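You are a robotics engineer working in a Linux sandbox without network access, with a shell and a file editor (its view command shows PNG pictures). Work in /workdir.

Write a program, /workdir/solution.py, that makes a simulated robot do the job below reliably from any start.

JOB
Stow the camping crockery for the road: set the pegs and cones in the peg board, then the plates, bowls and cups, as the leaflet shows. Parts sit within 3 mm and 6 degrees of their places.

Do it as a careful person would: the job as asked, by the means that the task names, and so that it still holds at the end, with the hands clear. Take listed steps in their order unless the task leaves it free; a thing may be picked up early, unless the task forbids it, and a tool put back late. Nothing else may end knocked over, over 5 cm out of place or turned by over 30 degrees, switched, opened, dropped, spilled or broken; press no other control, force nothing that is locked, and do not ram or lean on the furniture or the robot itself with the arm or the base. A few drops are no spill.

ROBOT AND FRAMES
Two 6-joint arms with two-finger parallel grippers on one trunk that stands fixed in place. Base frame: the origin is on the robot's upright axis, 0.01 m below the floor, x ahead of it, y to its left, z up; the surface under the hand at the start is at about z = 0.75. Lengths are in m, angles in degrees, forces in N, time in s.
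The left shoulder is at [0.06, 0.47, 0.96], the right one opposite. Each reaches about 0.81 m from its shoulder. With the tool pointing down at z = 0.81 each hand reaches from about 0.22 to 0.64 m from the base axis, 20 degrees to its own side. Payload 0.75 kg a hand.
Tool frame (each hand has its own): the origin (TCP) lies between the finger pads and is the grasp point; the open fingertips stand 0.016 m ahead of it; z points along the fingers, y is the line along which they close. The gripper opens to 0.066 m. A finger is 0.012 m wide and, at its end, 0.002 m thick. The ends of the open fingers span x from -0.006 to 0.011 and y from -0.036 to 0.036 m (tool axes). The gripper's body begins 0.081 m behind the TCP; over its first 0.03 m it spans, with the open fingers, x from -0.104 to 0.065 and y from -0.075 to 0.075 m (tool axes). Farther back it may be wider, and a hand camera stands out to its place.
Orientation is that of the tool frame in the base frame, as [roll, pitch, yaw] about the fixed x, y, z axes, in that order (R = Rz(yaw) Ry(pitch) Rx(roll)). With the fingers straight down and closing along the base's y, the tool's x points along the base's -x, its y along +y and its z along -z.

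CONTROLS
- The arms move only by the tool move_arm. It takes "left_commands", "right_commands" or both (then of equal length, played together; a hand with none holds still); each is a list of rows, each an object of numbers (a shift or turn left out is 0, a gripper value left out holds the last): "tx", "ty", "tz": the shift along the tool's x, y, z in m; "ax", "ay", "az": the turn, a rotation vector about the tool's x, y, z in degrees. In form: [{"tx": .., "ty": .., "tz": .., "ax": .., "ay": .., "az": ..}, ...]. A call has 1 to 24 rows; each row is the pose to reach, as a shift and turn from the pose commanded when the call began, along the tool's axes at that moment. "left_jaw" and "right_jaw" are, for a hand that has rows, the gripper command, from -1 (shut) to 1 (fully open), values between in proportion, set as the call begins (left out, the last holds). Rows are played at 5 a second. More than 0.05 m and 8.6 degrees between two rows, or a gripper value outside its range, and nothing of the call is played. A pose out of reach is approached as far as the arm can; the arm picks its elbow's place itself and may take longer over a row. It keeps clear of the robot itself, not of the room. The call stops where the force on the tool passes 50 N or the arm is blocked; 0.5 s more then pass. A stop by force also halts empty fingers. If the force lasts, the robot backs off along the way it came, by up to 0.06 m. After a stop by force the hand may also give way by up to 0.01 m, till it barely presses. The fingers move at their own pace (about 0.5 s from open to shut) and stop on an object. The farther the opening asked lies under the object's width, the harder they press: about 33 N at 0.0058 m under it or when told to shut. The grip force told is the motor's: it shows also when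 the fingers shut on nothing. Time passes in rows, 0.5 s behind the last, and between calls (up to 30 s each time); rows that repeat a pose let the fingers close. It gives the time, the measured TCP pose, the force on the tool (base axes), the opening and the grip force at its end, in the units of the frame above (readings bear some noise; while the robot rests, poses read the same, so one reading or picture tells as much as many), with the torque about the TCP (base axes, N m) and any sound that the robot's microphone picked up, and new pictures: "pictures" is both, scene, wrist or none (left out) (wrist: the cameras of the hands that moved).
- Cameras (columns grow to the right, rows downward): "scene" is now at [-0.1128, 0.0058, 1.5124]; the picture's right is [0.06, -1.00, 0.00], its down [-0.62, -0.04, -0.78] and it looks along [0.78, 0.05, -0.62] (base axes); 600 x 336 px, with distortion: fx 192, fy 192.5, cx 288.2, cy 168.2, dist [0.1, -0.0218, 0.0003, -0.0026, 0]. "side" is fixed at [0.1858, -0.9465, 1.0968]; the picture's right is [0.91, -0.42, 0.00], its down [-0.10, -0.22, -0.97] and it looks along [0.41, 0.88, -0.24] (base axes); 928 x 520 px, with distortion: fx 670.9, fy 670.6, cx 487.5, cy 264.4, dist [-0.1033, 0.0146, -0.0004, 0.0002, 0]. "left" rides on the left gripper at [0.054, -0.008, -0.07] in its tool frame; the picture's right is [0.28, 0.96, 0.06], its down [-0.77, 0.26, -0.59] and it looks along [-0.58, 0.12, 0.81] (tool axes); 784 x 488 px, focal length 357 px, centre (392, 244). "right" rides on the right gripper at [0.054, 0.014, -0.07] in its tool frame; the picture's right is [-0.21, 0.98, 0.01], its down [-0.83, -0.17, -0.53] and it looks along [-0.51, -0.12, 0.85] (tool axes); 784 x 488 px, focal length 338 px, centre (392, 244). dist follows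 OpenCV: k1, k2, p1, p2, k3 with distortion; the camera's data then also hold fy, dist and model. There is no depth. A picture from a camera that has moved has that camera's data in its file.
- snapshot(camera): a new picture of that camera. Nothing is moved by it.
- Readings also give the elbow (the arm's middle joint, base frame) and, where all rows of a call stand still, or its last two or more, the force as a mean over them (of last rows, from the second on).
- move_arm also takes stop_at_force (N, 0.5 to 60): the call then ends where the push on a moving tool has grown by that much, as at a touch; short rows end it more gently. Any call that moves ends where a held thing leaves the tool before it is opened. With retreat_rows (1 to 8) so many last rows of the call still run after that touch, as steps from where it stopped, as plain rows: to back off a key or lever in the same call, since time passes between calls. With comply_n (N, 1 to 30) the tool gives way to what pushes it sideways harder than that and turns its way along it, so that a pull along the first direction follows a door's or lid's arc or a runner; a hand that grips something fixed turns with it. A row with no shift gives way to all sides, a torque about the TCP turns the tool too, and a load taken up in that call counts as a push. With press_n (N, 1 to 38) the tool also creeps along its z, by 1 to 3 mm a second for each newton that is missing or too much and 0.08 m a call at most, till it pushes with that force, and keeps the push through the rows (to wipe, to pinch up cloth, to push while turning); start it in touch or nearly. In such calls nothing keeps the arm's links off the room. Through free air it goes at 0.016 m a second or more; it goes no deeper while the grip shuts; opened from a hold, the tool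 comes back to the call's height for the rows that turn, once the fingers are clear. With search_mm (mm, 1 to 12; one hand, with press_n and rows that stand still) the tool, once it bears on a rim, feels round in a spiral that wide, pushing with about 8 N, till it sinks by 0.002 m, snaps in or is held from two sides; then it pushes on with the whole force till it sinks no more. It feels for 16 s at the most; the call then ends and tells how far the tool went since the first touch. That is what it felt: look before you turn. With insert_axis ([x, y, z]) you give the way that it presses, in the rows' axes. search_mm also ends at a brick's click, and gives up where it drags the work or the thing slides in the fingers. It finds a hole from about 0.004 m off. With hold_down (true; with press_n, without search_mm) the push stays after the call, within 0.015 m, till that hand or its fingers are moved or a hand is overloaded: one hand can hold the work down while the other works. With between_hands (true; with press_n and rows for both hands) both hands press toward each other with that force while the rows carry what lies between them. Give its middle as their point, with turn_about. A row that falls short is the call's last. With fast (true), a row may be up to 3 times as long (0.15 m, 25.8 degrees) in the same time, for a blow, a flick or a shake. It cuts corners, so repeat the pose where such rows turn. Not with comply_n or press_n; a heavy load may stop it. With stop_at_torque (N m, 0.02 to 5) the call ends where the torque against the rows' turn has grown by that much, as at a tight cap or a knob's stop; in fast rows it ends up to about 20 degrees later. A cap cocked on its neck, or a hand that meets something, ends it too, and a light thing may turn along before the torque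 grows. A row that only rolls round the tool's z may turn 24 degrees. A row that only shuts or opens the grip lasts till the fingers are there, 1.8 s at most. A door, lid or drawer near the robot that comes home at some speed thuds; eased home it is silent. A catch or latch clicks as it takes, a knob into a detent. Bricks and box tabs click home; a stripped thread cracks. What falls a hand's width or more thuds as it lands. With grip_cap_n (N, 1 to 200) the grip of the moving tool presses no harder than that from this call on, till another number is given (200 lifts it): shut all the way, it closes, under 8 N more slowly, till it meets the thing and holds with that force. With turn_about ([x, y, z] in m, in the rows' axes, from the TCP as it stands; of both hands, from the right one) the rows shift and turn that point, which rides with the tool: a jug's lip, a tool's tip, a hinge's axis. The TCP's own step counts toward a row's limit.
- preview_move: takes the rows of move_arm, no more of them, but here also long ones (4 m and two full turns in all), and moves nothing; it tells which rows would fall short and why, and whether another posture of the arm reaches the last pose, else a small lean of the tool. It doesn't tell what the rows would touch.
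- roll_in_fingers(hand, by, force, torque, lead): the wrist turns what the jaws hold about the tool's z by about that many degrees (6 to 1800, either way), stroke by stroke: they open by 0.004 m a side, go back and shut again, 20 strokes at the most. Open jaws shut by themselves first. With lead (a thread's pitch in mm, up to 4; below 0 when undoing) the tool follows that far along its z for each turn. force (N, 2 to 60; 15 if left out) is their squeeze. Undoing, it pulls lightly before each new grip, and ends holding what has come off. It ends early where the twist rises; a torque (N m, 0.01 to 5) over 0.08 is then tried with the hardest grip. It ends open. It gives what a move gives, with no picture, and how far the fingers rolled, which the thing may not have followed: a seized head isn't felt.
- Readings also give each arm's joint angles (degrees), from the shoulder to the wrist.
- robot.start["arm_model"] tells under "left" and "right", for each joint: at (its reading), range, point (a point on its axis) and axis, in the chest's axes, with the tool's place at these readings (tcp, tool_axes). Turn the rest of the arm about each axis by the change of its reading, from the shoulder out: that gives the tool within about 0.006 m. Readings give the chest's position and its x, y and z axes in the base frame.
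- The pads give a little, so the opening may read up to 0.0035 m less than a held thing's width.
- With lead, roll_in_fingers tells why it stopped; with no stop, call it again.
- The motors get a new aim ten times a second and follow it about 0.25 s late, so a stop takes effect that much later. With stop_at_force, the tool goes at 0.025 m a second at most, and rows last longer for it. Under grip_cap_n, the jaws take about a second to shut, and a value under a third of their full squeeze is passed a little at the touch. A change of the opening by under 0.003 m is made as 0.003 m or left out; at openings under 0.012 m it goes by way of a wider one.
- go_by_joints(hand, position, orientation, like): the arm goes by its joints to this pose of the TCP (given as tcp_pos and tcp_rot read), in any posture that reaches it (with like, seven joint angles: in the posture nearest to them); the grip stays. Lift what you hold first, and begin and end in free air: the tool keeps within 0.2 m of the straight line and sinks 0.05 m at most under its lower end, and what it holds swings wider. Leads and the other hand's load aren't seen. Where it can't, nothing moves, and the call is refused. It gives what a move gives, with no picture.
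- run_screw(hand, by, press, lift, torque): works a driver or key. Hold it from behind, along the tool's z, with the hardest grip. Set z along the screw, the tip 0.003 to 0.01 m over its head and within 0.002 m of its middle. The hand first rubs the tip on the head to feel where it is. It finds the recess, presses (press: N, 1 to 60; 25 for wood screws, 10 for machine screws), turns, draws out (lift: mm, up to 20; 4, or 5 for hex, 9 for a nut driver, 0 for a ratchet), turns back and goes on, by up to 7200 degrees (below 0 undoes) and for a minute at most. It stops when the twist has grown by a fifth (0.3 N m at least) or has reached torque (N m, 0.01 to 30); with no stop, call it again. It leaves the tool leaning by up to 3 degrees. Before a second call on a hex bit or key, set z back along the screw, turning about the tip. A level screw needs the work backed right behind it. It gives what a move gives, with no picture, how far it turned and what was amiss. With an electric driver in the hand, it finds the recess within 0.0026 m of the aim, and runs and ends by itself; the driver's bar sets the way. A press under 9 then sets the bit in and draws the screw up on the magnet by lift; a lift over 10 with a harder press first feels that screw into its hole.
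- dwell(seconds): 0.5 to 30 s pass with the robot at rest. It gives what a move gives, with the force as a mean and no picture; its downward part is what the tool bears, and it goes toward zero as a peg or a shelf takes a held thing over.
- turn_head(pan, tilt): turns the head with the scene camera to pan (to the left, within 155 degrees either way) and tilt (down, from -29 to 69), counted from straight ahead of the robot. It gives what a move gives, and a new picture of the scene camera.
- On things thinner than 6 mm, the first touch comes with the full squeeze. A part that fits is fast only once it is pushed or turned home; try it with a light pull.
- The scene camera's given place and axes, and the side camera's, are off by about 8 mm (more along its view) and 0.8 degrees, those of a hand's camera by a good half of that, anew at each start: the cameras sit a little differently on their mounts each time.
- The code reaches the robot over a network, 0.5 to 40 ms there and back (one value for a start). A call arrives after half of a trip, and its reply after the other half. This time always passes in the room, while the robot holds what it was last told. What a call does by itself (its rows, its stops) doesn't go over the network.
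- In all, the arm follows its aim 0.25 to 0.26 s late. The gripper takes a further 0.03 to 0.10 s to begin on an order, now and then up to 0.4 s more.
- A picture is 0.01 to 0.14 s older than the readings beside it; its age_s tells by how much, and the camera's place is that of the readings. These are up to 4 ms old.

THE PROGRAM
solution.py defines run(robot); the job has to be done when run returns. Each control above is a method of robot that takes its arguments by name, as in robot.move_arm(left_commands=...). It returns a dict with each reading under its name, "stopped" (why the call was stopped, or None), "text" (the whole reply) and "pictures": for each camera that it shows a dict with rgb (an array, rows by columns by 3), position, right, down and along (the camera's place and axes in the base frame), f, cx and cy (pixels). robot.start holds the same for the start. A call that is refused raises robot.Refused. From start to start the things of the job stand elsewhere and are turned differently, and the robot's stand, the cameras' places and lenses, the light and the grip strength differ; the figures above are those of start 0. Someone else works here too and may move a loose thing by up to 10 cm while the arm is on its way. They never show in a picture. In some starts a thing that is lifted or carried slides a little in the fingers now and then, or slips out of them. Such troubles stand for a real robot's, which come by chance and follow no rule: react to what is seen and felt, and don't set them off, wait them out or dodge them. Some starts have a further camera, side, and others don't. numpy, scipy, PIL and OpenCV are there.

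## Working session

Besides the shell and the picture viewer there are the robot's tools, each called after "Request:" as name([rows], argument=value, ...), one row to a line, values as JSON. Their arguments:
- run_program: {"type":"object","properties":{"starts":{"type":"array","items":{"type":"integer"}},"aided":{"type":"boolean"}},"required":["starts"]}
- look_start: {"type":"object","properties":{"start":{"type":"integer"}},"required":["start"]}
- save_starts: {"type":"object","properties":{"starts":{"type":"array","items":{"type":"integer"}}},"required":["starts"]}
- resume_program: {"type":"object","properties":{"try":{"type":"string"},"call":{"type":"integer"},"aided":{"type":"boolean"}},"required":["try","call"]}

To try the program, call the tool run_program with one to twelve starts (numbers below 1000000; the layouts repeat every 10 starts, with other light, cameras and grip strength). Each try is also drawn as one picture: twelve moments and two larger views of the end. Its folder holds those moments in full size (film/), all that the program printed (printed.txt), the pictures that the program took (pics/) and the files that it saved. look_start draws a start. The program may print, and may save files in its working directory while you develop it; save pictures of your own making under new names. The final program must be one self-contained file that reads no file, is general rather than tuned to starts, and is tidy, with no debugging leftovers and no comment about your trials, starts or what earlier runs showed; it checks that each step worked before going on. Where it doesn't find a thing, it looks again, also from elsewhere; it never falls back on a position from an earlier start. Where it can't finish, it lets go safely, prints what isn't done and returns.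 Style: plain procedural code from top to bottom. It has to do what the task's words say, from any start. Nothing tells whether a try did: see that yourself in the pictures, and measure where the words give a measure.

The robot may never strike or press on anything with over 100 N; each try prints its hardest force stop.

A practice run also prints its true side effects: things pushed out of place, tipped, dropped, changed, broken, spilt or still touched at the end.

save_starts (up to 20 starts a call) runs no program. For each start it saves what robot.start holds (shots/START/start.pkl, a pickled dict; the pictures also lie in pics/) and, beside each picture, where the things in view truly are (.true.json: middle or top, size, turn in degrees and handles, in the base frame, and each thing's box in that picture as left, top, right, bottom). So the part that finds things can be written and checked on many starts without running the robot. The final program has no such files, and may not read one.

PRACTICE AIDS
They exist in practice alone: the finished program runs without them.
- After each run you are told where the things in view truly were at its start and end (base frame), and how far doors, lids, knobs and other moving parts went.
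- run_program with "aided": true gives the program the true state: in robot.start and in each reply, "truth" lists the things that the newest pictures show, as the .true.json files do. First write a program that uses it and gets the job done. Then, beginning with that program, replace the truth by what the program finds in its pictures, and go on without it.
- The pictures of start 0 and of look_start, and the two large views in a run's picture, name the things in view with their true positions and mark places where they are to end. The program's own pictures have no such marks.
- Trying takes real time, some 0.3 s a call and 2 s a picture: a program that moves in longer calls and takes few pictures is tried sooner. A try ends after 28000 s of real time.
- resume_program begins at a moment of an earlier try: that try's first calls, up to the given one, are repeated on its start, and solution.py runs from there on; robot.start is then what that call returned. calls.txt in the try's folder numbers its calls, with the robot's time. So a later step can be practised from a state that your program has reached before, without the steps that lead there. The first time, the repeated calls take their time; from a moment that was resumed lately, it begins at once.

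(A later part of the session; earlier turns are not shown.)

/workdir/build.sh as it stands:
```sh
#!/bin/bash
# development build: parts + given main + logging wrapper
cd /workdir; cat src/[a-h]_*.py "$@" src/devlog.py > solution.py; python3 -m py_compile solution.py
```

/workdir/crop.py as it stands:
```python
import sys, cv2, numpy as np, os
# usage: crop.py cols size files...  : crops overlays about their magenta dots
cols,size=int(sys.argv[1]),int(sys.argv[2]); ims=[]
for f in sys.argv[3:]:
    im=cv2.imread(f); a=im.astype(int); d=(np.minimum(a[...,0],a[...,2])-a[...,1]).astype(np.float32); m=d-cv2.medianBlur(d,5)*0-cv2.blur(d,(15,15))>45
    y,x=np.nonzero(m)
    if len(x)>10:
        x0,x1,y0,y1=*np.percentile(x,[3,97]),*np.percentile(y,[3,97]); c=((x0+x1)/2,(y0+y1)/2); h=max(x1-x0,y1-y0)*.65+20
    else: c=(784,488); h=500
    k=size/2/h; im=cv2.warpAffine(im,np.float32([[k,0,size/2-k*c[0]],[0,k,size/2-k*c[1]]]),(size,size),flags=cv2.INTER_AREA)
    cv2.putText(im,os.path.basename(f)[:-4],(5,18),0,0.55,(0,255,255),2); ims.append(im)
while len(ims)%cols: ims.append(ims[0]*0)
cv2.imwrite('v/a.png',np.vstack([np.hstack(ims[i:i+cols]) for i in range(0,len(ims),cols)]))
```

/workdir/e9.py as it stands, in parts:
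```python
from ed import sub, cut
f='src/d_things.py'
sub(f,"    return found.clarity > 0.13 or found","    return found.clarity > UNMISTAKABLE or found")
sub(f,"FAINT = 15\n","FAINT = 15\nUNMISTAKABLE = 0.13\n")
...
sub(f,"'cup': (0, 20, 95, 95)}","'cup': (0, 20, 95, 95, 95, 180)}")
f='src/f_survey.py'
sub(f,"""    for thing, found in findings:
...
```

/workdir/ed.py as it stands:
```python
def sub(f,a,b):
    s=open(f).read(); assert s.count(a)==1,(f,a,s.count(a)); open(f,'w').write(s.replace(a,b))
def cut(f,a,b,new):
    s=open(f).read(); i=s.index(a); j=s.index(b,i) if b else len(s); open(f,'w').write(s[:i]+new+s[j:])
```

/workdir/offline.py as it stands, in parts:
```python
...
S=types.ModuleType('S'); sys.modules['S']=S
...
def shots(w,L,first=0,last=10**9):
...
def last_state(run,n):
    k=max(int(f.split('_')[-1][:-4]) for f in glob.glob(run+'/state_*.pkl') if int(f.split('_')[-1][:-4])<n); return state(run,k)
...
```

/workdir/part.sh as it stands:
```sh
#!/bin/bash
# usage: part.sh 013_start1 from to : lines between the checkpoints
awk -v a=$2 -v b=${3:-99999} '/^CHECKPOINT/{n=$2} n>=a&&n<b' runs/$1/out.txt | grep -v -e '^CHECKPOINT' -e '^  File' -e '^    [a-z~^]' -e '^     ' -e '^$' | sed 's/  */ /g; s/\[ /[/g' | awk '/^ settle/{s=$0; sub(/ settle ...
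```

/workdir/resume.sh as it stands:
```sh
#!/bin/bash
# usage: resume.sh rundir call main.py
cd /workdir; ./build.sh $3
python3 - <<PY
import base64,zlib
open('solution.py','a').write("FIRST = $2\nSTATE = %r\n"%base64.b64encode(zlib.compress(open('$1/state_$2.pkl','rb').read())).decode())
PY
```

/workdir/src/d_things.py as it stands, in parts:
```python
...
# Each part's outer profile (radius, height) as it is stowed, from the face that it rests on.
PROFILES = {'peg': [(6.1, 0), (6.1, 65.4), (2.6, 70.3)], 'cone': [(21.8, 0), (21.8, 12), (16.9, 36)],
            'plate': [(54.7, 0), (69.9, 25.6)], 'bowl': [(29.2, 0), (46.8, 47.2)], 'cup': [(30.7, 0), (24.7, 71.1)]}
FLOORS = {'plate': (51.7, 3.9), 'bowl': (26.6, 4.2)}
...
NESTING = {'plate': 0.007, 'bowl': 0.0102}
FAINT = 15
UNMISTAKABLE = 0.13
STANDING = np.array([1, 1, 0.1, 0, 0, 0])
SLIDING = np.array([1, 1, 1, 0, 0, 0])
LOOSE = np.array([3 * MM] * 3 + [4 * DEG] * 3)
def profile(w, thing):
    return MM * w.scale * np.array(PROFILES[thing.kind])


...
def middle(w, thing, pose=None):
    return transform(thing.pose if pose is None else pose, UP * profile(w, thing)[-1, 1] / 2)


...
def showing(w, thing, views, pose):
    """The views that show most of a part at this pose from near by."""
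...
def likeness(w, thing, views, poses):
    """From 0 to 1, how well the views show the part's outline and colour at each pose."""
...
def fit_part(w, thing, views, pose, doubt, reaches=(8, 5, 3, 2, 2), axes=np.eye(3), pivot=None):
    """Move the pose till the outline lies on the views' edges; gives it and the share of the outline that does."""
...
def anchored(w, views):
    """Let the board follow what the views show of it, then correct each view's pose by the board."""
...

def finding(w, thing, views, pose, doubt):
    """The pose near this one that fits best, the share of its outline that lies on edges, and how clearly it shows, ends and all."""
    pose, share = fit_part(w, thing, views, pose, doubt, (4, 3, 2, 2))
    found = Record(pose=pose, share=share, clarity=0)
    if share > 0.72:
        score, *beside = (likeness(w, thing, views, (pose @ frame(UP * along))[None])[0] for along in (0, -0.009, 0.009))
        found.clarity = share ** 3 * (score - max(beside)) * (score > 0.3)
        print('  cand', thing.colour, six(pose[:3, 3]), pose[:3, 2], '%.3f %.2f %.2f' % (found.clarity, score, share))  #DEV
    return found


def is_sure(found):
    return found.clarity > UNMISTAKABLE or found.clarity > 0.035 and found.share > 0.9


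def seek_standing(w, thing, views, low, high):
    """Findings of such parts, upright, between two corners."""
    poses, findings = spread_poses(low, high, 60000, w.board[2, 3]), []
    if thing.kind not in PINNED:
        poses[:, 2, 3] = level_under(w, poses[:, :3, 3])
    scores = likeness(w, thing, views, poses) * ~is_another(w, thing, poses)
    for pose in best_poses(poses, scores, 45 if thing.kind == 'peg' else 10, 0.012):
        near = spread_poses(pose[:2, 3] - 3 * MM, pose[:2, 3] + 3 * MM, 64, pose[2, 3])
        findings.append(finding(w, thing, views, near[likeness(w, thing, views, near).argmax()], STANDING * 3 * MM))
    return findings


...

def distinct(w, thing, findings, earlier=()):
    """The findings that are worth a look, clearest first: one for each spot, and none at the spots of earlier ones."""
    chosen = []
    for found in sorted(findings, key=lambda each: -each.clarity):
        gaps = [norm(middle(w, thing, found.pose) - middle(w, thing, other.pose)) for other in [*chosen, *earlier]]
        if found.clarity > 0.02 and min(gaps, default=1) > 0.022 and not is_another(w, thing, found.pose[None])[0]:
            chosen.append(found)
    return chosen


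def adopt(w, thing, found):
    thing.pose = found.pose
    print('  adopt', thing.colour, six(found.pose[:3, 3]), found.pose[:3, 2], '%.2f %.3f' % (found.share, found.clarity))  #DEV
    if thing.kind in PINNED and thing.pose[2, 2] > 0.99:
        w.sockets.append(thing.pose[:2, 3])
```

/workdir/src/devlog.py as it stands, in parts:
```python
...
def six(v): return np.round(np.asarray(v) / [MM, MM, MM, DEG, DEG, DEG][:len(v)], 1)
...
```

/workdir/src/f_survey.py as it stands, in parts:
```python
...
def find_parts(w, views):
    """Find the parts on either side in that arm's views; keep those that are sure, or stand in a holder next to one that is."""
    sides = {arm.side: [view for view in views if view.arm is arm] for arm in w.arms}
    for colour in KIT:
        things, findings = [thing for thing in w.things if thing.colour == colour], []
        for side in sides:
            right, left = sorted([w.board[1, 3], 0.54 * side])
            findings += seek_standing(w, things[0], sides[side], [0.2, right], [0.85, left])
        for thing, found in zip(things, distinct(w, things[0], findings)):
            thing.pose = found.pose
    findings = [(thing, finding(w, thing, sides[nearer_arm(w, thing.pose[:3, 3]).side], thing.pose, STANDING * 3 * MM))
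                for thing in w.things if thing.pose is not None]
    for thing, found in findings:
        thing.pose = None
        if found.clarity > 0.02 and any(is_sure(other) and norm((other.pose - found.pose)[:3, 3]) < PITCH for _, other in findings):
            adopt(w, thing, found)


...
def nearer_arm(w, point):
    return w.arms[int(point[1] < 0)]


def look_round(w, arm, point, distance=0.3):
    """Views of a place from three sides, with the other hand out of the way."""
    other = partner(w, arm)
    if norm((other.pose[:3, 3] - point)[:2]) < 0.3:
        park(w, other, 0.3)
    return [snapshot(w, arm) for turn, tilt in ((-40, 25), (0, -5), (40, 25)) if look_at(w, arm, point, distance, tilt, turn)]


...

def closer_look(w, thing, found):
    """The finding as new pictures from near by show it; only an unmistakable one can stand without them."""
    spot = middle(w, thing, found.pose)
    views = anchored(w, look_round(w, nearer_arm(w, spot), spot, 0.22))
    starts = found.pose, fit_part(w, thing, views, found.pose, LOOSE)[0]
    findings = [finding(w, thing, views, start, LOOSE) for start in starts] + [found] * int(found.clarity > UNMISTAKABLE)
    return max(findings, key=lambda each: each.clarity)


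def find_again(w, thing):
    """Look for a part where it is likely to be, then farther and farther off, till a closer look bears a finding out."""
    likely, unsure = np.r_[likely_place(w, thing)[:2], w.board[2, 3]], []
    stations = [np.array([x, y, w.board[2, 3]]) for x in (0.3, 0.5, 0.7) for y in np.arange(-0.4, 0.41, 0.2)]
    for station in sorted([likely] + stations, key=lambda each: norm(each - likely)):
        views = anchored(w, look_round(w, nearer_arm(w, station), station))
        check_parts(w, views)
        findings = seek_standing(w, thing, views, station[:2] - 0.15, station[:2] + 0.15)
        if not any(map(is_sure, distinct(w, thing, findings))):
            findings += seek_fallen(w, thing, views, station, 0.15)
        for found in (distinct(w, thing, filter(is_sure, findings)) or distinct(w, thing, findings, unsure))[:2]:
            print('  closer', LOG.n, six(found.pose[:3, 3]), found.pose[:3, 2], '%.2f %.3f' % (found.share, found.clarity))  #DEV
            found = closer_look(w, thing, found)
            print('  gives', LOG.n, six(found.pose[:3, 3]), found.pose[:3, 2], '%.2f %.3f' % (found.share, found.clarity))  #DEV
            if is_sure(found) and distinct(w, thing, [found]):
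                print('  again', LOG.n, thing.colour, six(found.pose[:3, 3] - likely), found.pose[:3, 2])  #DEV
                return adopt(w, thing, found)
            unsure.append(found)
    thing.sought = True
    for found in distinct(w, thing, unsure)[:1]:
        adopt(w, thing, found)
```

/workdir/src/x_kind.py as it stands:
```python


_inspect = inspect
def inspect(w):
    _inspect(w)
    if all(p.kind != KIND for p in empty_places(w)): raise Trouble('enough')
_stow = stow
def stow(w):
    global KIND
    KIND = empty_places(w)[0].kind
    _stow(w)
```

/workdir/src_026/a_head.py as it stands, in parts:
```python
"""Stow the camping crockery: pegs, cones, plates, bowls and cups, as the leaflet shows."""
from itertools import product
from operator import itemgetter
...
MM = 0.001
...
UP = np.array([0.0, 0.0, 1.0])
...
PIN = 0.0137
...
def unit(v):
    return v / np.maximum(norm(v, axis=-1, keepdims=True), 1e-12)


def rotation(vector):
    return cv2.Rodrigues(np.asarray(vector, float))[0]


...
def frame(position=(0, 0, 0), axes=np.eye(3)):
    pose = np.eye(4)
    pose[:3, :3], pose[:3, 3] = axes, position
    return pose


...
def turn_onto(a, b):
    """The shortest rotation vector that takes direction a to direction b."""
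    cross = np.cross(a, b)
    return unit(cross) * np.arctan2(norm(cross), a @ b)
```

View /workdir/v/a.png

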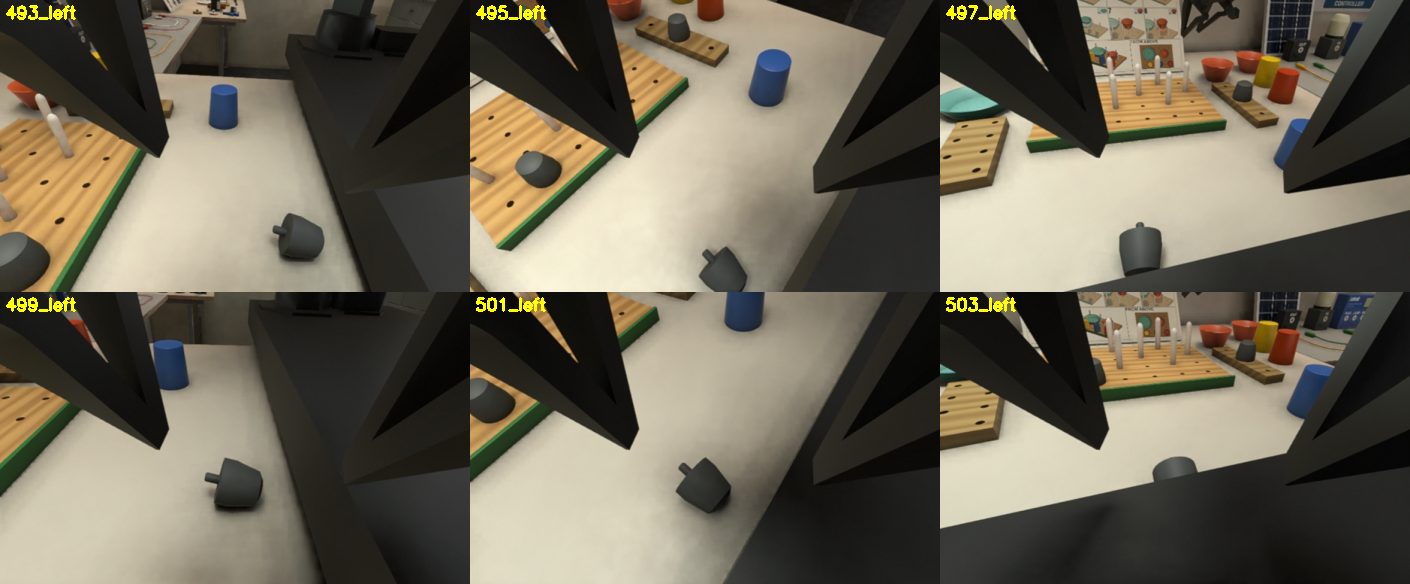

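```bash
cd /workdir && cat > e10.py <<'E'
from ed import sub, cut
f='src/f_survey.py'
cut(f,"def closer_look","def find_again",'''def closer_look(w, thing, found):
    """The finding as new pictures from near by show it; one of them may be blocked if the others agree very well."""
    spot = middle(w, thing, found.pose)
    views = anchored(w, look_round(w, nearer_arm(w, spot), spot, 0.22))
    findings = [finding(w, thing, views, start, LOOSE) for start in (found.pose, fit_part(w, thing, views, found.pose, LOOSE)[0])]
    by_pairs = [finding(w, thing, pair, found.pose, LOOSE) for pair in combinations(showing(w, thing, views, found.pose), 2)]
    return max(findings + [each for each in by_pairs if each.share > 0.95], key=lambda each: (is_sure(each), each.clarity))


''')
sub('src/a_head.py',"from itertools import product","from itertools import combinations, product")
sub('src/d_things.py',"FAINT = 15\nUNMISTAKABLE = 0.13\n","FAINT = 15\n")
sub('src/d_things.py',"found.clarity > UNMISTAKABLE or","found.clarity > 0.13 or")
E
python3 e10.py; sed -i "s/raise Trouble('enough')/raise SystemError('enough')/" src/x_kind.py; grep -A1 "TROUBLE 41" runs/027_start23/out.txt | head -3; grep -A1 "TROUBLE 6[34]" runs/027_start25/out.txt | head -3
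```

```text
TROUBLE 412 Stowing the grey cone at column 4, row 1: it slipped out of the fingers.
CHECKPOINT 412 grey
TROUBLE 639 Stowing the teal plate at column 2, row 3: it slipped out of the fingers.
CHECKPOINT 639 teal
```

```bash
cd /workdir && ./resume.sh runs/027_start23 412 src/x_kind.py
```

```text
(no output)
```

Request:
resume_program(try="027_start23", call=412)

```text
start 23: the program ran to its end; ended at 2454 s after 882 calls; force stops 0; side effects: none; picture: runs/029_start23/film.png
truly, at the start (base frame, m): peg board middle [0.551, 0.032, 0.759], turned -89.0 degrees; crockery peg middle [0.384, 0.283, 0.792], turned -84.0 degrees; crockery peg middle [0.388, 0.241, 0.792], turned -84.0 degrees; crockery peg middle [0.425, 0.287, 0.792], turned -84.0 degrees; crockery peg middle [0.43, 0.246, 0.792], turned -84.0 degrees; crockery peg middle [0.467, 0.292, 0.792], turned -84.0 degrees; crockery peg middle [0.471, 0.25, 0.792], turned -84.0 degrees; crockery peg middle [0.508, 0.296, 0.792], turned -84.0 degrees; crockery peg middle [0.513, 0.255, 0.792], turned -84.0 degrees; cup cone middle [0.461, -0.215, 0.778], turned -84.0 degrees; camping cup middle [0.636, -0.331, 0.782], turned -85.0 degrees; cup cone middle [0.53, -0.207, 0.778], turned -84.0 degrees; camping cup middle [0.333, -0.197, 0.782], turned -113.0 degrees; cup cone middle [0.6, -0.2, 0.778], turned -84.0 degrees; camping cup middle [0.545, -0.318, 0.782], turned -99.0 degrees; camping plate middle [0.397, 0.41, 0.761], turned -102.0 degrees
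truly, at the end (base frame, m): peg board middle [0.554, 0.032, 0.759], turned -89.0 degrees; crockery peg middle [0.633, 0.059, 0.792], turned -89.0 degrees; crockery peg middle [0.529, 0.159, 0.792], turned -83.0 degrees; crockery peg middle [0.631, 0.161, 0.792], turned -83.0 degrees; crockery peg middle [0.532, -0.045, 0.792], turned -133.0 degrees; crockery peg middle [0.531, 0.057, 0.792], turned -100.0 degrees; crockery peg middle [0.584, -0.095, 0.792], turned -115.0 degrees; crockery peg middle [0.583, 0.007, 0.792], turned -102.0 degrees; crockery peg middle [0.634, -0.044, 0.792], turned 159.0 degrees; cup cone middle [0.478, 0.108, 0.778], turned -63.0 degrees; camping cup middle [0.636, -0.331, 0.782], turned -85.0 degrees; cup cone middle [0.48, 0.006, 0.778], turned -72.0 degrees; camping cup middle [0.333, -0.197, 0.782], turned -113.0 degrees; cup cone middle [0.233, 0.053, 0.768], turned 162.0 degrees; camping cup middle [0.545, -0.318, 0.782], turned -99.0 degrees; camping plate middle [0.397, 0.41, 0.761], turned -102.0 degrees
l plate at column 2, row 3; the orange bowl at column 5, row 3; the orange bowl at column 5, row 3; the yellow cup at column 2, row 1; the blue cup at column 4, row 1; the red cup at column 6, row 1.
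real time 1395 cpu 358
```

```bash
cd /workdir && ./resume.sh runs/027_start25 639 src/x_kind.py
```

```text
(no output)
```

Request:
resume_program(try="027_start25", call=639)

```text
start 25: the program ran to its end; ended at 1217 s after 51 calls; force stops 0; side effects: none; picture: runs/030_start25/film.png
truly, at the start (base frame, m): peg board middle [0.516, 0.015, 0.759], turned -87.0 degrees; crockery peg middle [0.394, 0.275, 0.797], turned -87.0 degrees; crockery peg middle [0.396, 0.228, 0.797], turned -87.0 degrees; crockery peg middle [0.441, 0.277, 0.797], turned -87.0 degrees; crockery peg middle [0.444, 0.23, 0.797], turned -87.0 degrees; crockery peg middle [0.488, 0.28, 0.797], turned -87.0 degrees; crockery peg middle [0.491, 0.233, 0.797], turned -87.0 degrees; crockery peg middle [0.535, 0.283, 0.797], turned -87.0 degrees; crockery peg middle [0.538, 0.235, 0.797], turned -87.0 degrees; cup cone middle [0.388, -0.228, 0.781], turned -86.0 degrees; camping cup middle [0.627, -0.277, 0.785], turned -87.0 degrees; cup cone middle [0.466, -0.223, 0.781], turned -86.0 degrees; camping cup middle [0.532, -0.333, 0.785], turned -79.0 degrees; cup cone middle [0.545, -0.217, 0.781], turned -86.0 degrees; camping cup middle [0.42, -0.356, 0.785], turned -62.0 degrees; camping plate middle [0.401, 0.397, 0.762], turned -91.0 degrees
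truly, at the end (base frame, m): peg board middle [0.523, 0.008, 0.759], turned -87.0 degrees; crockery peg middle [0.611, 0.043, 0.797], turned -102.0 degrees; crockery peg middle [0.495, 0.035, 0.797], turned -102.0 degrees; crockery peg middle [0.604, 0.157, 0.797], turned -102.0 degrees; crockery peg middle [0.488, 0.152, 0.797], turned -103.0 degrees; crockery peg middle [0.556, -0.019, 0.797], turned -102.0 degrees; crockery peg middle [0.617, -0.073, 0.797], turned -103.0 degrees; crockery peg middle [0.5, -0.08, 0.809], turned -39.0 degrees; crockery peg middle [0.563, -0.134, 0.797], turned -159.0 degrees; cup cone middle [0.435, 0.091, 0.781], turned -67.0 degrees; camping cup middle [0.627, -0.277, 0.785], turned -87.0 degrees; cup cone middle [0.441, -0.025, 0.781], turned -54.0 degrees; camping cup middle [0.532, -0.333, 0.785], turned -79.0 degrees; cup cone middle [0.447, -0.141, 0.781], turned -73.0 degrees; camping cup middle [0.42, -0.356, 0.785], turned -62.0 degrees; camping plate middle [0.55, 0.097, 0.782], turned -6.0 degrees

real time 108 cpu 9
```

```bash
cd /workdir && for r in 029_start23 030_start25; do grep -E "CARRY|TROUBLE|STOP|REST|gives|DOUBT|press|Error" runs/$r/out.txt | cut -c1-170 | head -24; echo; done
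```

```text
  gives 452 [245.8  51.6 772.5] [-0.97  0.1  -0.2 ] 0.66 0.000
  gives 470 [769.9 -60.3 808.8] [ 0.53  0.64 -0.57] 0.73 0.020
  gives 494 [245.6  51.3 772.1] [-0.97  0.1  -0.2 ] 0.66 0.000
CARRY 532 grey (3, 0) right direct cost 0.1 from [ 533.5 -204.7  766.9] tilt 25 cpu 0.4
  REST grey [0.2 0.4 0.2] lean 0.1 board [ 2.4 -1.2  0.3]
TROUBLE 556 Stowing the grey cone at column 6, row 1: the part was not found.
  gives 596 [245.9  51.3 772.4] [-0.98  0.1  -0.2 ] 0.64 0.000
  gives 614 [741.9 -77.7 818. ] [ 0.69  0.67 -0.28] 0.43 0.000
  gives 638 [245.6  51.5 772.1] [-0.98  0.1  -0.2 ] 0.65 0.000
TROUBLE 676 Stowing the grey cone at column 6, row 1: the part was not found.
  gives 711 [758.5 -31.4 801.3] [ 0.81 -0.54 -0.22] 0.66 0.000
  gives 723 [245.7  51.4 772.4] [-0.97  0.1  -0.2 ] 0.64 0.000
  gives 759 [245.8  51.5 772. ] [-0.98  0.1  -0.2 ] 0.68 0.000
TROUBLE 797 Stowing the grey cone at column 6, row 1: the part was not found.
  gives 832 [769.6 -29.7 794.9] [ 0.81 -0.57 -0.18] 0.53 0.000
  gives 844 [245.8  51.4 772.4] [-0.97  0.1  -0.2 ] 0.65 0.000
  gives 862 [746.4 -57.5 814.2] [ 0.88  0.32 -0.36] 0.39 0.000
  gives 886 [245.6  51.4 772.2] [-0.97  0.1  -0.2 ] 0.64 0.000
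TROUBLE 924 Stowing the grey cone at column 6, row 1: the part was not found.
  gives 964 [245.8  51.3 772.1] [-0.97  0.1  -0.21] 0.63 0.000
  gives 982 [804.4 -46.5 787. ] [-0.94 -0.04  0.34] 0.62 0.000
  gives 1006 [245.6  51.5 772.1] [-0.97  0.1  -0.2 ] 0.65 0.000
TROUBLE 1044 Stowing the grey cone at column 6, row 1: the part was not found.
  gives 1079 [783.9 -38.7 792.4] [ 0.74 -0.63 -0.22] 0.39 0.000

  gives 653 [547.2  87.5 774.3] [-0.  0.  1.] 0.96 0.484
CARRY 653 teal (1, 2) left direct cost 1.4 from [547.2  87.5 774.3] tilt 31 cpu 0.2
  REST teal [ 0.4  0.5 -1. ] lean 0.3 board [ 6.4 -6.1 -0. ]
    if all(p.kind != KIND for p in empty_places(w)): raise SystemError('enough')
SystemError: enough
```

```bash
cd /workdir && grep -B5 "gives 452" runs/029_start23/out.txt | cut -c1-120; grep -n -E "white \(4, 1\)|^CHECKPOINT.*end|DROP" runs/027_start25/out.txt | head -22 | cut -c1-130; grep -E "white" runs/030_start25/out.txt | tail -14| cut -c1-130
```

```text
  check blue None 2 [ 0.9 -2.  -0.6] lean 0.2 1.00 0.99
  check white (4, 1) 2 [ 0.3 -0.3  0.2] lean 0.5 0.96 0.97
  cand grey [246.6  52.2 771.2] [-0.97  0.1  -0.2 ] 0.306 0.67 0.85
  closer 446 [246.6  52.2 771.2] [-0.97  0.1  -0.2 ] 0.85 0.306
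  cand grey [246.   51.1 770.8] [-0.97  0.1  -0.2 ] 0.272 0.61 0.86
  gives 452 [245.8  51.6 772.5] [-0.97  0.1  -0.2 ] 0.66 0.000
240:DROP 237 peg [-90.7  26.  101.3]
485:CARRY 445 white (4, 1) left direct cost 3.0 from [517.2  -0.7 774.3] tilt 35 cpu 2.0
502:CHECKPOINT 473 end
518:  check white (4, 1) 3 [0.1 0.  2.1] lean 1.6 0.91 0.91
545:DROP 520 cone [-78.9 -53.1  83.8]
553:  check white (4, 1) 3 [0.2 0.1 1.8] lean 2.1 0.90 0.90
600:CHECKPOINT 579 end
608:  check white (4, 1) 2 [0.1 0.  1.5] lean 1.8 0.94 0.93
621:  check white (4, 1) 3 [ 0.2 -0.1  2.2] lean 2.0 0.90 0.88
655:DROP 636 plate [ 65.  132.4  92.4]
684:  check white (4, 1) 2 [ 0.5 -0.5  0.9] lean 2.0 0.91 0.87
699:  check white (4, 1) 2 [ 0.3 -0.2  1.1] lean 2.1 0.91 0.88
707:  check white (4, 1) 2 [ 0.2 -0.   1.7] lean 2.1 0.93 0.92
717:  check white (4, 1) 2 [0.5 0.1 1.3] lean 2.6 0.90 0.91
748:  check white (4, 1) 2 [ 0.2 -0.2  1.7] lean 1.9 0.88 0.90
763:  check white (4, 1) 2 [ 0.2 -0.2  1.1] lean 1.5 0.90 0.86
771:  check white (4, 1) 2 [ 0.2 -0.1  1.7] lean 2.0 0.92 0.91
781:  check white (4, 1) 2 [ 0.2 -0.1  1.7] lean 2.2 0.89 0.91
813:  check white (4, 1) 2 [ 0.2 -0.1  1.7] lean 2.1 0.90 0.91
828:  check white (4, 1) 2 [ 0.4 -0.3  0.9] lean 1.5 0.90 0.88
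836:  check white (4, 1) 2 [ 0.2 -0.1  1.6] lean 2.1 0.93 0.93
846:  check white (4, 1) 2 [0.4 0.1 1.4] lean 2.2 0.90 0.88
  check white (0, 3) 2 [ 0.2 -0.1  0.1] lean 0.2 0.80 0.80
  check white (2, 1) 3 [-0.5 -0.4  0. ] lean 0.2 0.90 0.90
  check white (4, 1) 2 [ 0.  -0.1  1.2] lean 2.2 0.91 0.91
  check white (3, 2) 2 [-0.2 -0.2 -0.1] lean 0.0 0.98 0.98
  check white (2, 3) 3 [0.1 0.4 0.1] lean 0.1 0.66 0.65
  check white (5, 2) 3 [-0.  -0.1 -0.1] lean 0.6 0.92 0.92
  check white (0, 1) 3 [-0.5  0.1  0.3] lean 0.1 0.90 0.90
  check white (4, 3) 3 [ 0.3  0.4 -0. ] lean 0.2 0.98 0.98
  check white (0, 3) 2 [ 0.1 -0.3 -0.5] lean 0.1 0.51 0.56
  check white (2, 1) 3 [-0.3 -0.4 -0. ] lean 0.1 0.97 0.96
  check white (4, 1) 3 [ 0.3 -0.1  2. ] lean 2.3 0.91 0.90
  check white (3, 2) 3 [-0.1 -0.1 -0.1] lean 0.2 0.99 0.99
  check white (2, 3) 2 [-0.2  0.3 -0.1] lean 0.2 0.91 0.92
  check white (5, 2) 3 [ 0.1 -0.3 -0. ] lean 0.1 1.00 1.00
```

```bash
cd /workdir && sed -n 238,256p runs/027_start25/out.txt | grep -v -e settle -e down | cut -c1-150; echo ...; grep -n -E "TROUBLE|again" runs/027_start25/out.txt | head -6 | cut -c1-120;  ./part.sh 027_start25 445 473 | cut -c1-250; ls runs/027_start25/m04[4-7]*; python3 crop.py 4 360 runs/027_start25/m04[4-7]*.jpg 2>&1 | tail -1
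```

```text
  shut 235 [11.6] 33.4 [ 1.7 -1.4 -0.4 -0.  -0.3 -0.3]
DROP 237 peg [-90.7  26.  101.3]
TROUBLE 240 Stowing the white peg at column 6, row 3: it slipped out of the fingers.
CHECKPOINT 240 white
  check white (0, 1) 3 [-0.3  0.3  0.2] lean 0.0 0.92 0.92
  check white (4, 3) 3 [0.4 0.4 0.1] lean 0.1 0.94 0.94
  check white (0, 3) 2 [ 0.2 -0.2  0.3] lean 0.1 0.95 0.95
  check white (2, 1) 3 [-0.3 -0.4  0.2] lean 0.2 0.96 0.96
  check white (3, 2) 3 [ 0.3 -0.3  0.2] lean 0.1 0.96 0.96
  check white (2, 3) 2 [ 0.4 -0.3  0.2] lean 0.5 0.95 0.95
  cand white [518.1  -2.  772.5] [-0.97  0.26  0.05] 0.081 0.73 0.89
  cand white [506.9   1.6 776.7] [-0.97  0.24 -0.05] 0.024 0.66 0.84
  cand white [433.1  20.2 772.9] [ 0.97 -0.25  0.05] -0.012 0.63 0.75
  cand white [579.4  16.1 762. ] [0.03 1.   0.01] 0.015 0.37 0.76
  cand white [567.9  21.4 774.6] [ 0.09  1.   -0.03] -0.014 0.38 0.82
  cand white [464.6   7.5 789.5] [-0. -1.  0.] 0.005 0.37 0.76
  cand white [464.3 -16.7 789.6] [ 0.01 -1.   -0.  ] 0.004 0.37 0.74
  closer 248 [518.1  -2.  772.5] [-0.97  0.26  0.05] 0.89 0.081
...
93:  again 47 white [38.7 25.5  0.4] [ 0. -0.  1.]
109:  again 59 white [ 82.1 -23.5   0.2] [ 0. -0.  1.]
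241:TROUBLE 240 Stowing the white peg at column 6, row 3: it slipped out of the fingers.
546:TROUBLE 523 Stowing the grey cone at column 4, row 1: it slipped out of the fingers.
567:  again 537 grey [-0.1  0.3 14.7] [ 0. -0.  1.]
656:TROUBLE 639 Stowing the teal plate at column 2, row 3: it slipped out of the fingers.

CARRY 445 white (4, 1) left direct cost 3.0 from [517.2 -0.7 774.3] tilt 35 cpu 2.0
 before grip 449 [3.8 -1.5 -2. -0. -0.1 0.1] 0.94 0.63s[-0.3 -0.6 1.1]
 shut 451 [11.6] 32.9 [2.9 1.1 1.1 -0.2 -0.1 0.1]
 held 459 [-2. -0.1 -5.5 0.1 0.9 0.1] 0.73 0.39 2+1[-0.2 0.4 0.4] 11+0[-0.7 2. 0.2] [11.6]
 at [-3.4 8.4 32.8] lean 1.4 [-inf]s[-3.6 8.7 15. ]s[-0.1 2.7 -1.6]s[0.9 1.6 -1.3]s[0.4 0.9 -1.6] d[11.6] [-0.1 -0.7] [11.2] d[5.3] [-0.5 0.8] [2.7] d[-2.1] [1. -0.6] [0.8]
 held 468 [-0.3 -0.1 0.2 0.2 0.2 -0.2] 0.74 0.27 3+1[-0.6 0.2 0.6] 6+3[-0.3 1.5 0.2] [11.6]
 at [-0.1 -0. 1. ] lean 0.4 [-inf]
 put 473 0.84 0.43 4+2[-0.5 -0.3 0.7] 8+0[0.5 1.8 0. ]
 REST white [0.1 -0. 2. ] lean 1.6 board [4.8 -6.1 0.2]
runs/027_start25/m0440_l.jpg
runs/027_start25/m0440_r.jpg
runs/027_start25/m0445_l.jpg
runs/027_start25/m0445_r.jpg
runs/027_start25/m0449_l.jpg
runs/027_start25/m0459_l.jpg
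runs/027_start25/m0459_r.jpg
runs/027_start25/m0468_l.jpg
runs/027_start25/m0468_r.jpg
runs/027_start25/m0473_l.jpg
runs/027_start25/m0473_r.jpg
```

View /workdir/v/a.png

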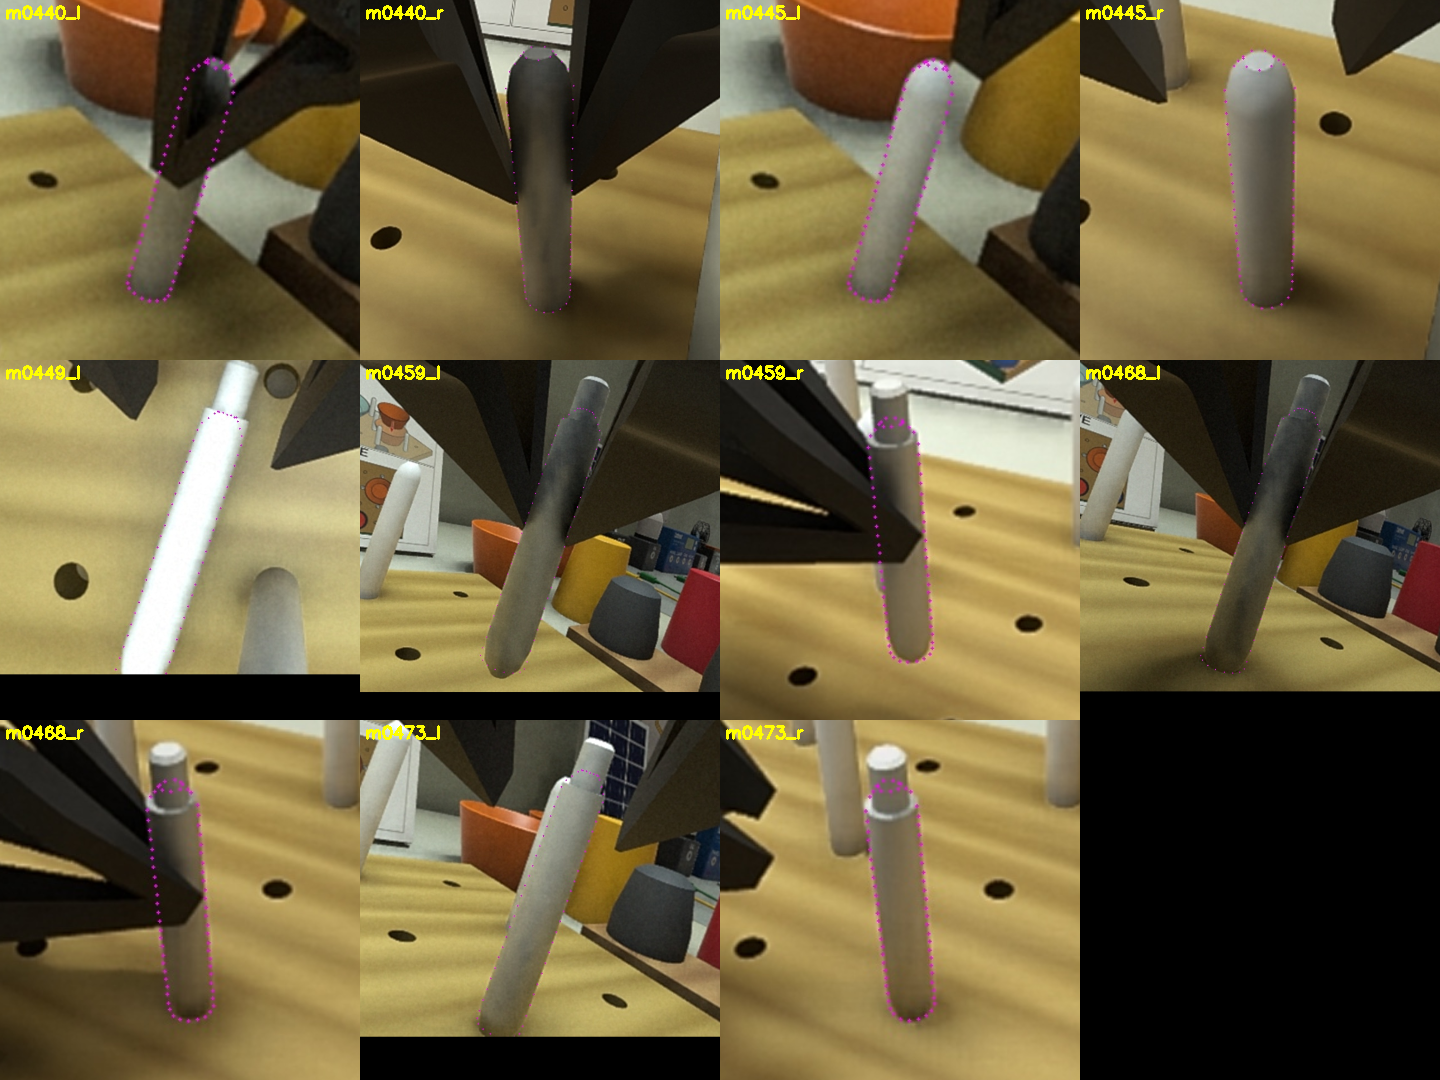

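```bash
cd /workdir && cat > e11.py <<'E'
from ed import sub, cut
f='src/d_things.py'
cut(f,"def finding(w,","def seek_standing",'''def finding(w, thing, views, pose, doubt):
    """The pose near this one that fits best, how clearly the views show the part there, ends and all, and whether that is sure."""
    pose, share = fit_part(w, thing, views, pose, doubt, (4, 3, 2, 2))
    if share < 0.72:
        return Record(pose=pose, clarity=0, sure=False)
    score, *beside = (likeness(w, thing, views, (pose @ frame(UP * along))[None])[0] for along in (0, -0.009, 0.009))
    clarity = share ** 3 * (score - max(beside)) * (score > 0.3)
    print('  cand', thing.colour, six(pose[:3, 3]), pose[:3, 2], '%.3f %.2f %.2f' % (clarity, score, share))  #DEV
    return Record(pose=pose, clarity=clarity, sure=clarity > 0.035 and (share > 0.95 or len(views) > 2 and (share > 0.9 or clarity > 0.13)))


''')
sub(f,"""'cone': [(21.8, 0), (21.8, 12), (16.9, 36)],
""","""'cone': [(21.8, 0), (21.8, 12), (16.9, 36)], 'pin': [(3.9, 0), (3.9, 13.7)],
""")
sub(f,"def distinct(w,",'''def right_way_round(w, peg, views, pose):
    """A lying peg's two ends look much alike: turn and shift its pose till the pin is where one is seen."""
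    pin, reverse = Record(kind='pin', colour=peg.colour), frame(UP * profile(w, peg)[-1, 1], rotation([np.pi, 0, 0]))
    poses = np.array([way @ frame(UP * along * MM) for way in (pose, pose @ reverse) for along in range(-20, 21)])
    return poses[np.argmax(likeness(w, peg, views, poses) + likeness(w, pin, views, poses @ frame(-UP * PIN * w.scale)) / 2)]


def distinct(w,''')
f='src/f_survey.py'
cut(f,"def closer_look","def find_again",'''def closer_look(w, thing, found):
    """The finding as new pictures from near by show it, all of them or all but one that may be blocked."""
    spot = middle(w, thing, found.pose)
    views = anchored(w, look_round(w, nearer_arm(w, spot), spot, 0.22))
    starts = [found.pose, fit_part(w, thing, views, found.pose, LOOSE)[0]]
    if thing.kind == 'peg' and found.pose[2, 2] < 0.9:
        starts = [right_way_round(w, thing, views, starts[1])]
    choices = [views, *combinations(showing(w, thing, views, found.pose), 2)]
    findings = [(len(some), finding(w, thing, some, start, LOOSE)) for some, start in product(choices, starts)]
    return max(findings, key=lambda each: (each[1].sure, each[0] * each[1].clarity))[1]


''')
s=open(f).read()
s=s.replace("is_sure(other)","other.sure").replace("is_sure(found)","found.sure").replace("not any(map(is_sure, distinct(w, thing, findings)))","not any(found.sure for found in distinct(w, thing, findings))").replace("filter(is_sure, findings)","[found for found in findings if found.sure]").replace("'%.2f %.3f' % (found.share,","'%d %.3f' % (found.sure,")
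open(f,'w').write(s)
sub(f,"""    for found in distinct(w, thing, unsure)[:1]:
        adopt(w, thing, found)
""","""    for found in distinct(w, thing, unsure)[:1]:
        adopt(w, thing, found)
        w.ruled_out.append(Record(**vars(thing)))
""")
sub(f,"till a closer look bears a finding out.\"\"\"","till a closer look bears a finding out.\n\n    Failing that, the best unsure finding gets one try.\n    \"\"\"")
sub('src/d_things.py',"'%.2f %.3f' % (found.share,","'%d %.3f' % (found.sure,")
E
python3 e11.py; ./build.sh; grep -n is_sure src/[a-h]_*; cat > an34.py <<'E'
from offline import *
import re,io,contextlib
num=lambda s:[float(x) for x in re.findall(r'-?\d+\.?\d*',s)]
for run,key in (('027_start25','closer'),('027_start19','closer'),('026_start33','again'),('021_start12','again'),('021_start7','again'),('021_start19','again')):
    T=open(f'runs/{run}/out.txt').read().split('\n'); k=0
    for i,l in enumerate(T):
        if not l.startswith('  '+key): continue
        n=int(l.split()[1])
        if key=='closer':
            if 'white' not in T[i-1]: continue
            v=num(l)[1:]; a,b=n+1,int([x for x in T[i:] if 'gives' in x][0].split()[1])
        else:
            if 'white' not in l: continue
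            v=num([x for x in T[:i] if 'adopt' in x][-1]); a,b=n-6,n
        if v[5]>.9: continue
        k+=1
        if k>6: break
        with contextlib.redirect_stdout(io.StringIO()):
            w,L=last_state('runs/'+run,n)
            for t in w.things: t.holder=None
            V=S.anchored(w,list(shots(w,L,a,b))[-3:])
            t=S.Record(kind='peg',colour='white'); pose=S.frame(np.array(v[:3])*S.MM,S.rotation(S.turn_onto(S.UP,S.unit(np.array(v[3:6])))))
            pose=S.fit_part(w,t,V,pose,S.LOOSE)[0]; q=S.right_way_round(w,t,V,pose); f=S.finding(w,t,V,q,S.LOOSE)
            pin=S.Record(kind='pin',colour='white'); rev=S.frame(S.UP*.0703*w.scale,S.rotation([np.pi,0,0]))
            pl=[S.likeness(w,pin,V,np.array([way@S.frame(S.UP*(al*S.MM-S.PIN*w.scale)) for al in range(-20,21)])).max() for way in (q,q@rev)]
        print(run,n,'flip' if q[:3,2]@pose[:3,2]<0 else 'same',S.six(f.pose[:3,3]),'sure',f.sure,'%.3f share %.2f pin'%(f.clarity,S.fit_part(w,t,V,f.pose,S.LOOSE,(2,2))[1]),np.array(pl))
E
python3 an34.py
```

```text
027_start25 248 flip [447.8  16.5 774.9] sure True 0.091 share 0.95 pin [0.56 0.34]
027_start25 260 same [578.3  83.6 809.4] sure False 0.000 share 0.44 pin [0.07 0.07]
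027_start25 273 same [402.4 -63.  774.3] sure False 0.000 share 0.57 pin [0.1  0.01]
027_start25 285 flip [578.3 190.  766.1] sure False 0.000 share 0.58 pin [0.16 0.05]
027_start25 297 same [436.9 115.8 784.1] sure False 0.000 share 0.45 pin [0.09 0.12]
027_start25 352 same [406.1 544.6 752.3] sure False 0.000 share 0.59 pin [0.11 0.14]
027_start19 230 same [ 545.1 -108.2  766. ] sure True 0.121 share 0.98 pin [0.48 0.3 ]
026_start33 271 same [371.7 665.6 771.3] sure False 0.026 share 0.84 pin [0.24 0.27]
026_start33 283 same [401.2 794.7 765.9] sure False 0.037 share 0.85 pin [0.17 0.29]
026_start33 296 same [472.3 848.2 798. ] sure False 0.037 share 0.72 pin [0.2  0.24]
026_start33 302 same [481.3 847.  776.4] sure False 0.053 share 0.89 pin [0.22 0.2 ]
026_start33 308 same [405.1 842.5 782.3] sure False 0.044 share 0.89 pin [0.26 0.16]
026_start33 314 same [486.1 874.6 763.4] sure False 0.000 share 0.70 pin [0.16 0.09]
021_start12 175 same [439.5  48.  764.6] sure True 0.123 share 0.99 pin [0.4  0.25]
021_start7 153 same [487.4  83.4 762.8] sure True 0.088 share 0.95 pin [0.47 0.36]
021_start19 107 same [473.8 141.3 766.4] sure True 0.106 share 0.96 pin [0.41 0.35]
021_start19 704 same [ 539.9 -123.5  766.3] sure True 0.112 share 0.97 pin [0.44 0.43]
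021_start19 838 same [521.  -53.5 766.6] sure True 0.053 share 0.97 pin [0.44 0.27]
021_start19 844 flip [521.1 -53.5 766.6] sure True 0.044 share 0.97 pin [0.44 0.25]
021_start19 917 same [ 438.4 -252.7  764.5] sure False -0.000 share 0.77 pin [0.13 0.13]
021_start19 1036 same [521.2 -55.5 765.1] sure False 0.025 share 0.87 pin [0.41 0.32]
```

```bash
cd /workdir && python3 - <<'E'
s=open('an34.py').read()
s=s.replace("('026_start33','again'),","")
s=s[:s.index("        print(run,n,")]+'''        if not f.sure: continue
        out=[]
        for r in (3.5,3.9,4.3,4.7):
            S.PROFILES['pin']=[(r,0),(r,13.7)]; out.append(S.likeness(w,pin,V,(f.pose@S.frame(-S.UP*S.PIN*w.scale))[None])[0])
        S.PROFILES['pin']=[(3.9,0),(3.9,13.7)]; res=[]
        for way in (f.pose,f.pose@rev):
            P=np.array([way@S.frame(S.UP*al*S.MM) for al in range(-20,21)]); sc=S.likeness(w,t,V,P)+S.likeness(w,pin,V,P@S.frame(-S.UP*S.PIN*w.scale))/2
            p,sh=S.fit_part(w,t,V,P[sc.argmax()],S.LOOSE,(4,3,2,2)); res+=[sc.max(),sh,S.fit_part(w,pin,V,p@S.frame(-S.UP*S.PIN*w.scale),S.LOOSE/20,(2,))[1]]
        print(run,n,np.array(out),np.array(res).reshape(2,3).tolist().__repr__() and np.array(res))
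'''
open('an35.py','w').write(s)
E
python3 an35.py
```

```text
027_start25 248 [0.55 0.56 0.54 0.5 ] [0.95 0.95 0.78 0.77 0.87 0.2 ]
027_start19 230 [0.49 0.48 0.48 0.45] [0.96 0.98 0.63 0.84 0.89 0.47]
021_start12 175 [0.4  0.4  0.4  0.37] [0.87 0.99 0.79 0.74 0.89 0.51]
021_start7 153 [0.48 0.47 0.46 0.43] [0.95 0.95 0.63 0.85 0.86 0.33]
021_start19 107 [0.43 0.41 0.39 0.35] [0.87 0.96 0.85 0.79 0.86 0.56]
021_start19 704 [0.44 0.43 0.42 0.4 ] [0.92 0.97 0.82 0.83 0.88 0.5 ]
021_start19 838 [0.3  0.32 0.34 0.35] [0.81 0.97 0.69 0.76 0.91 0.5 ]
021_start19 844 [0.38 0.4  0.43 0.43] [0.8  0.97 0.71 0.75 0.89 0.45]
```

```bash
cd /workdir && ./build.sh
```

```text
(no output)
```

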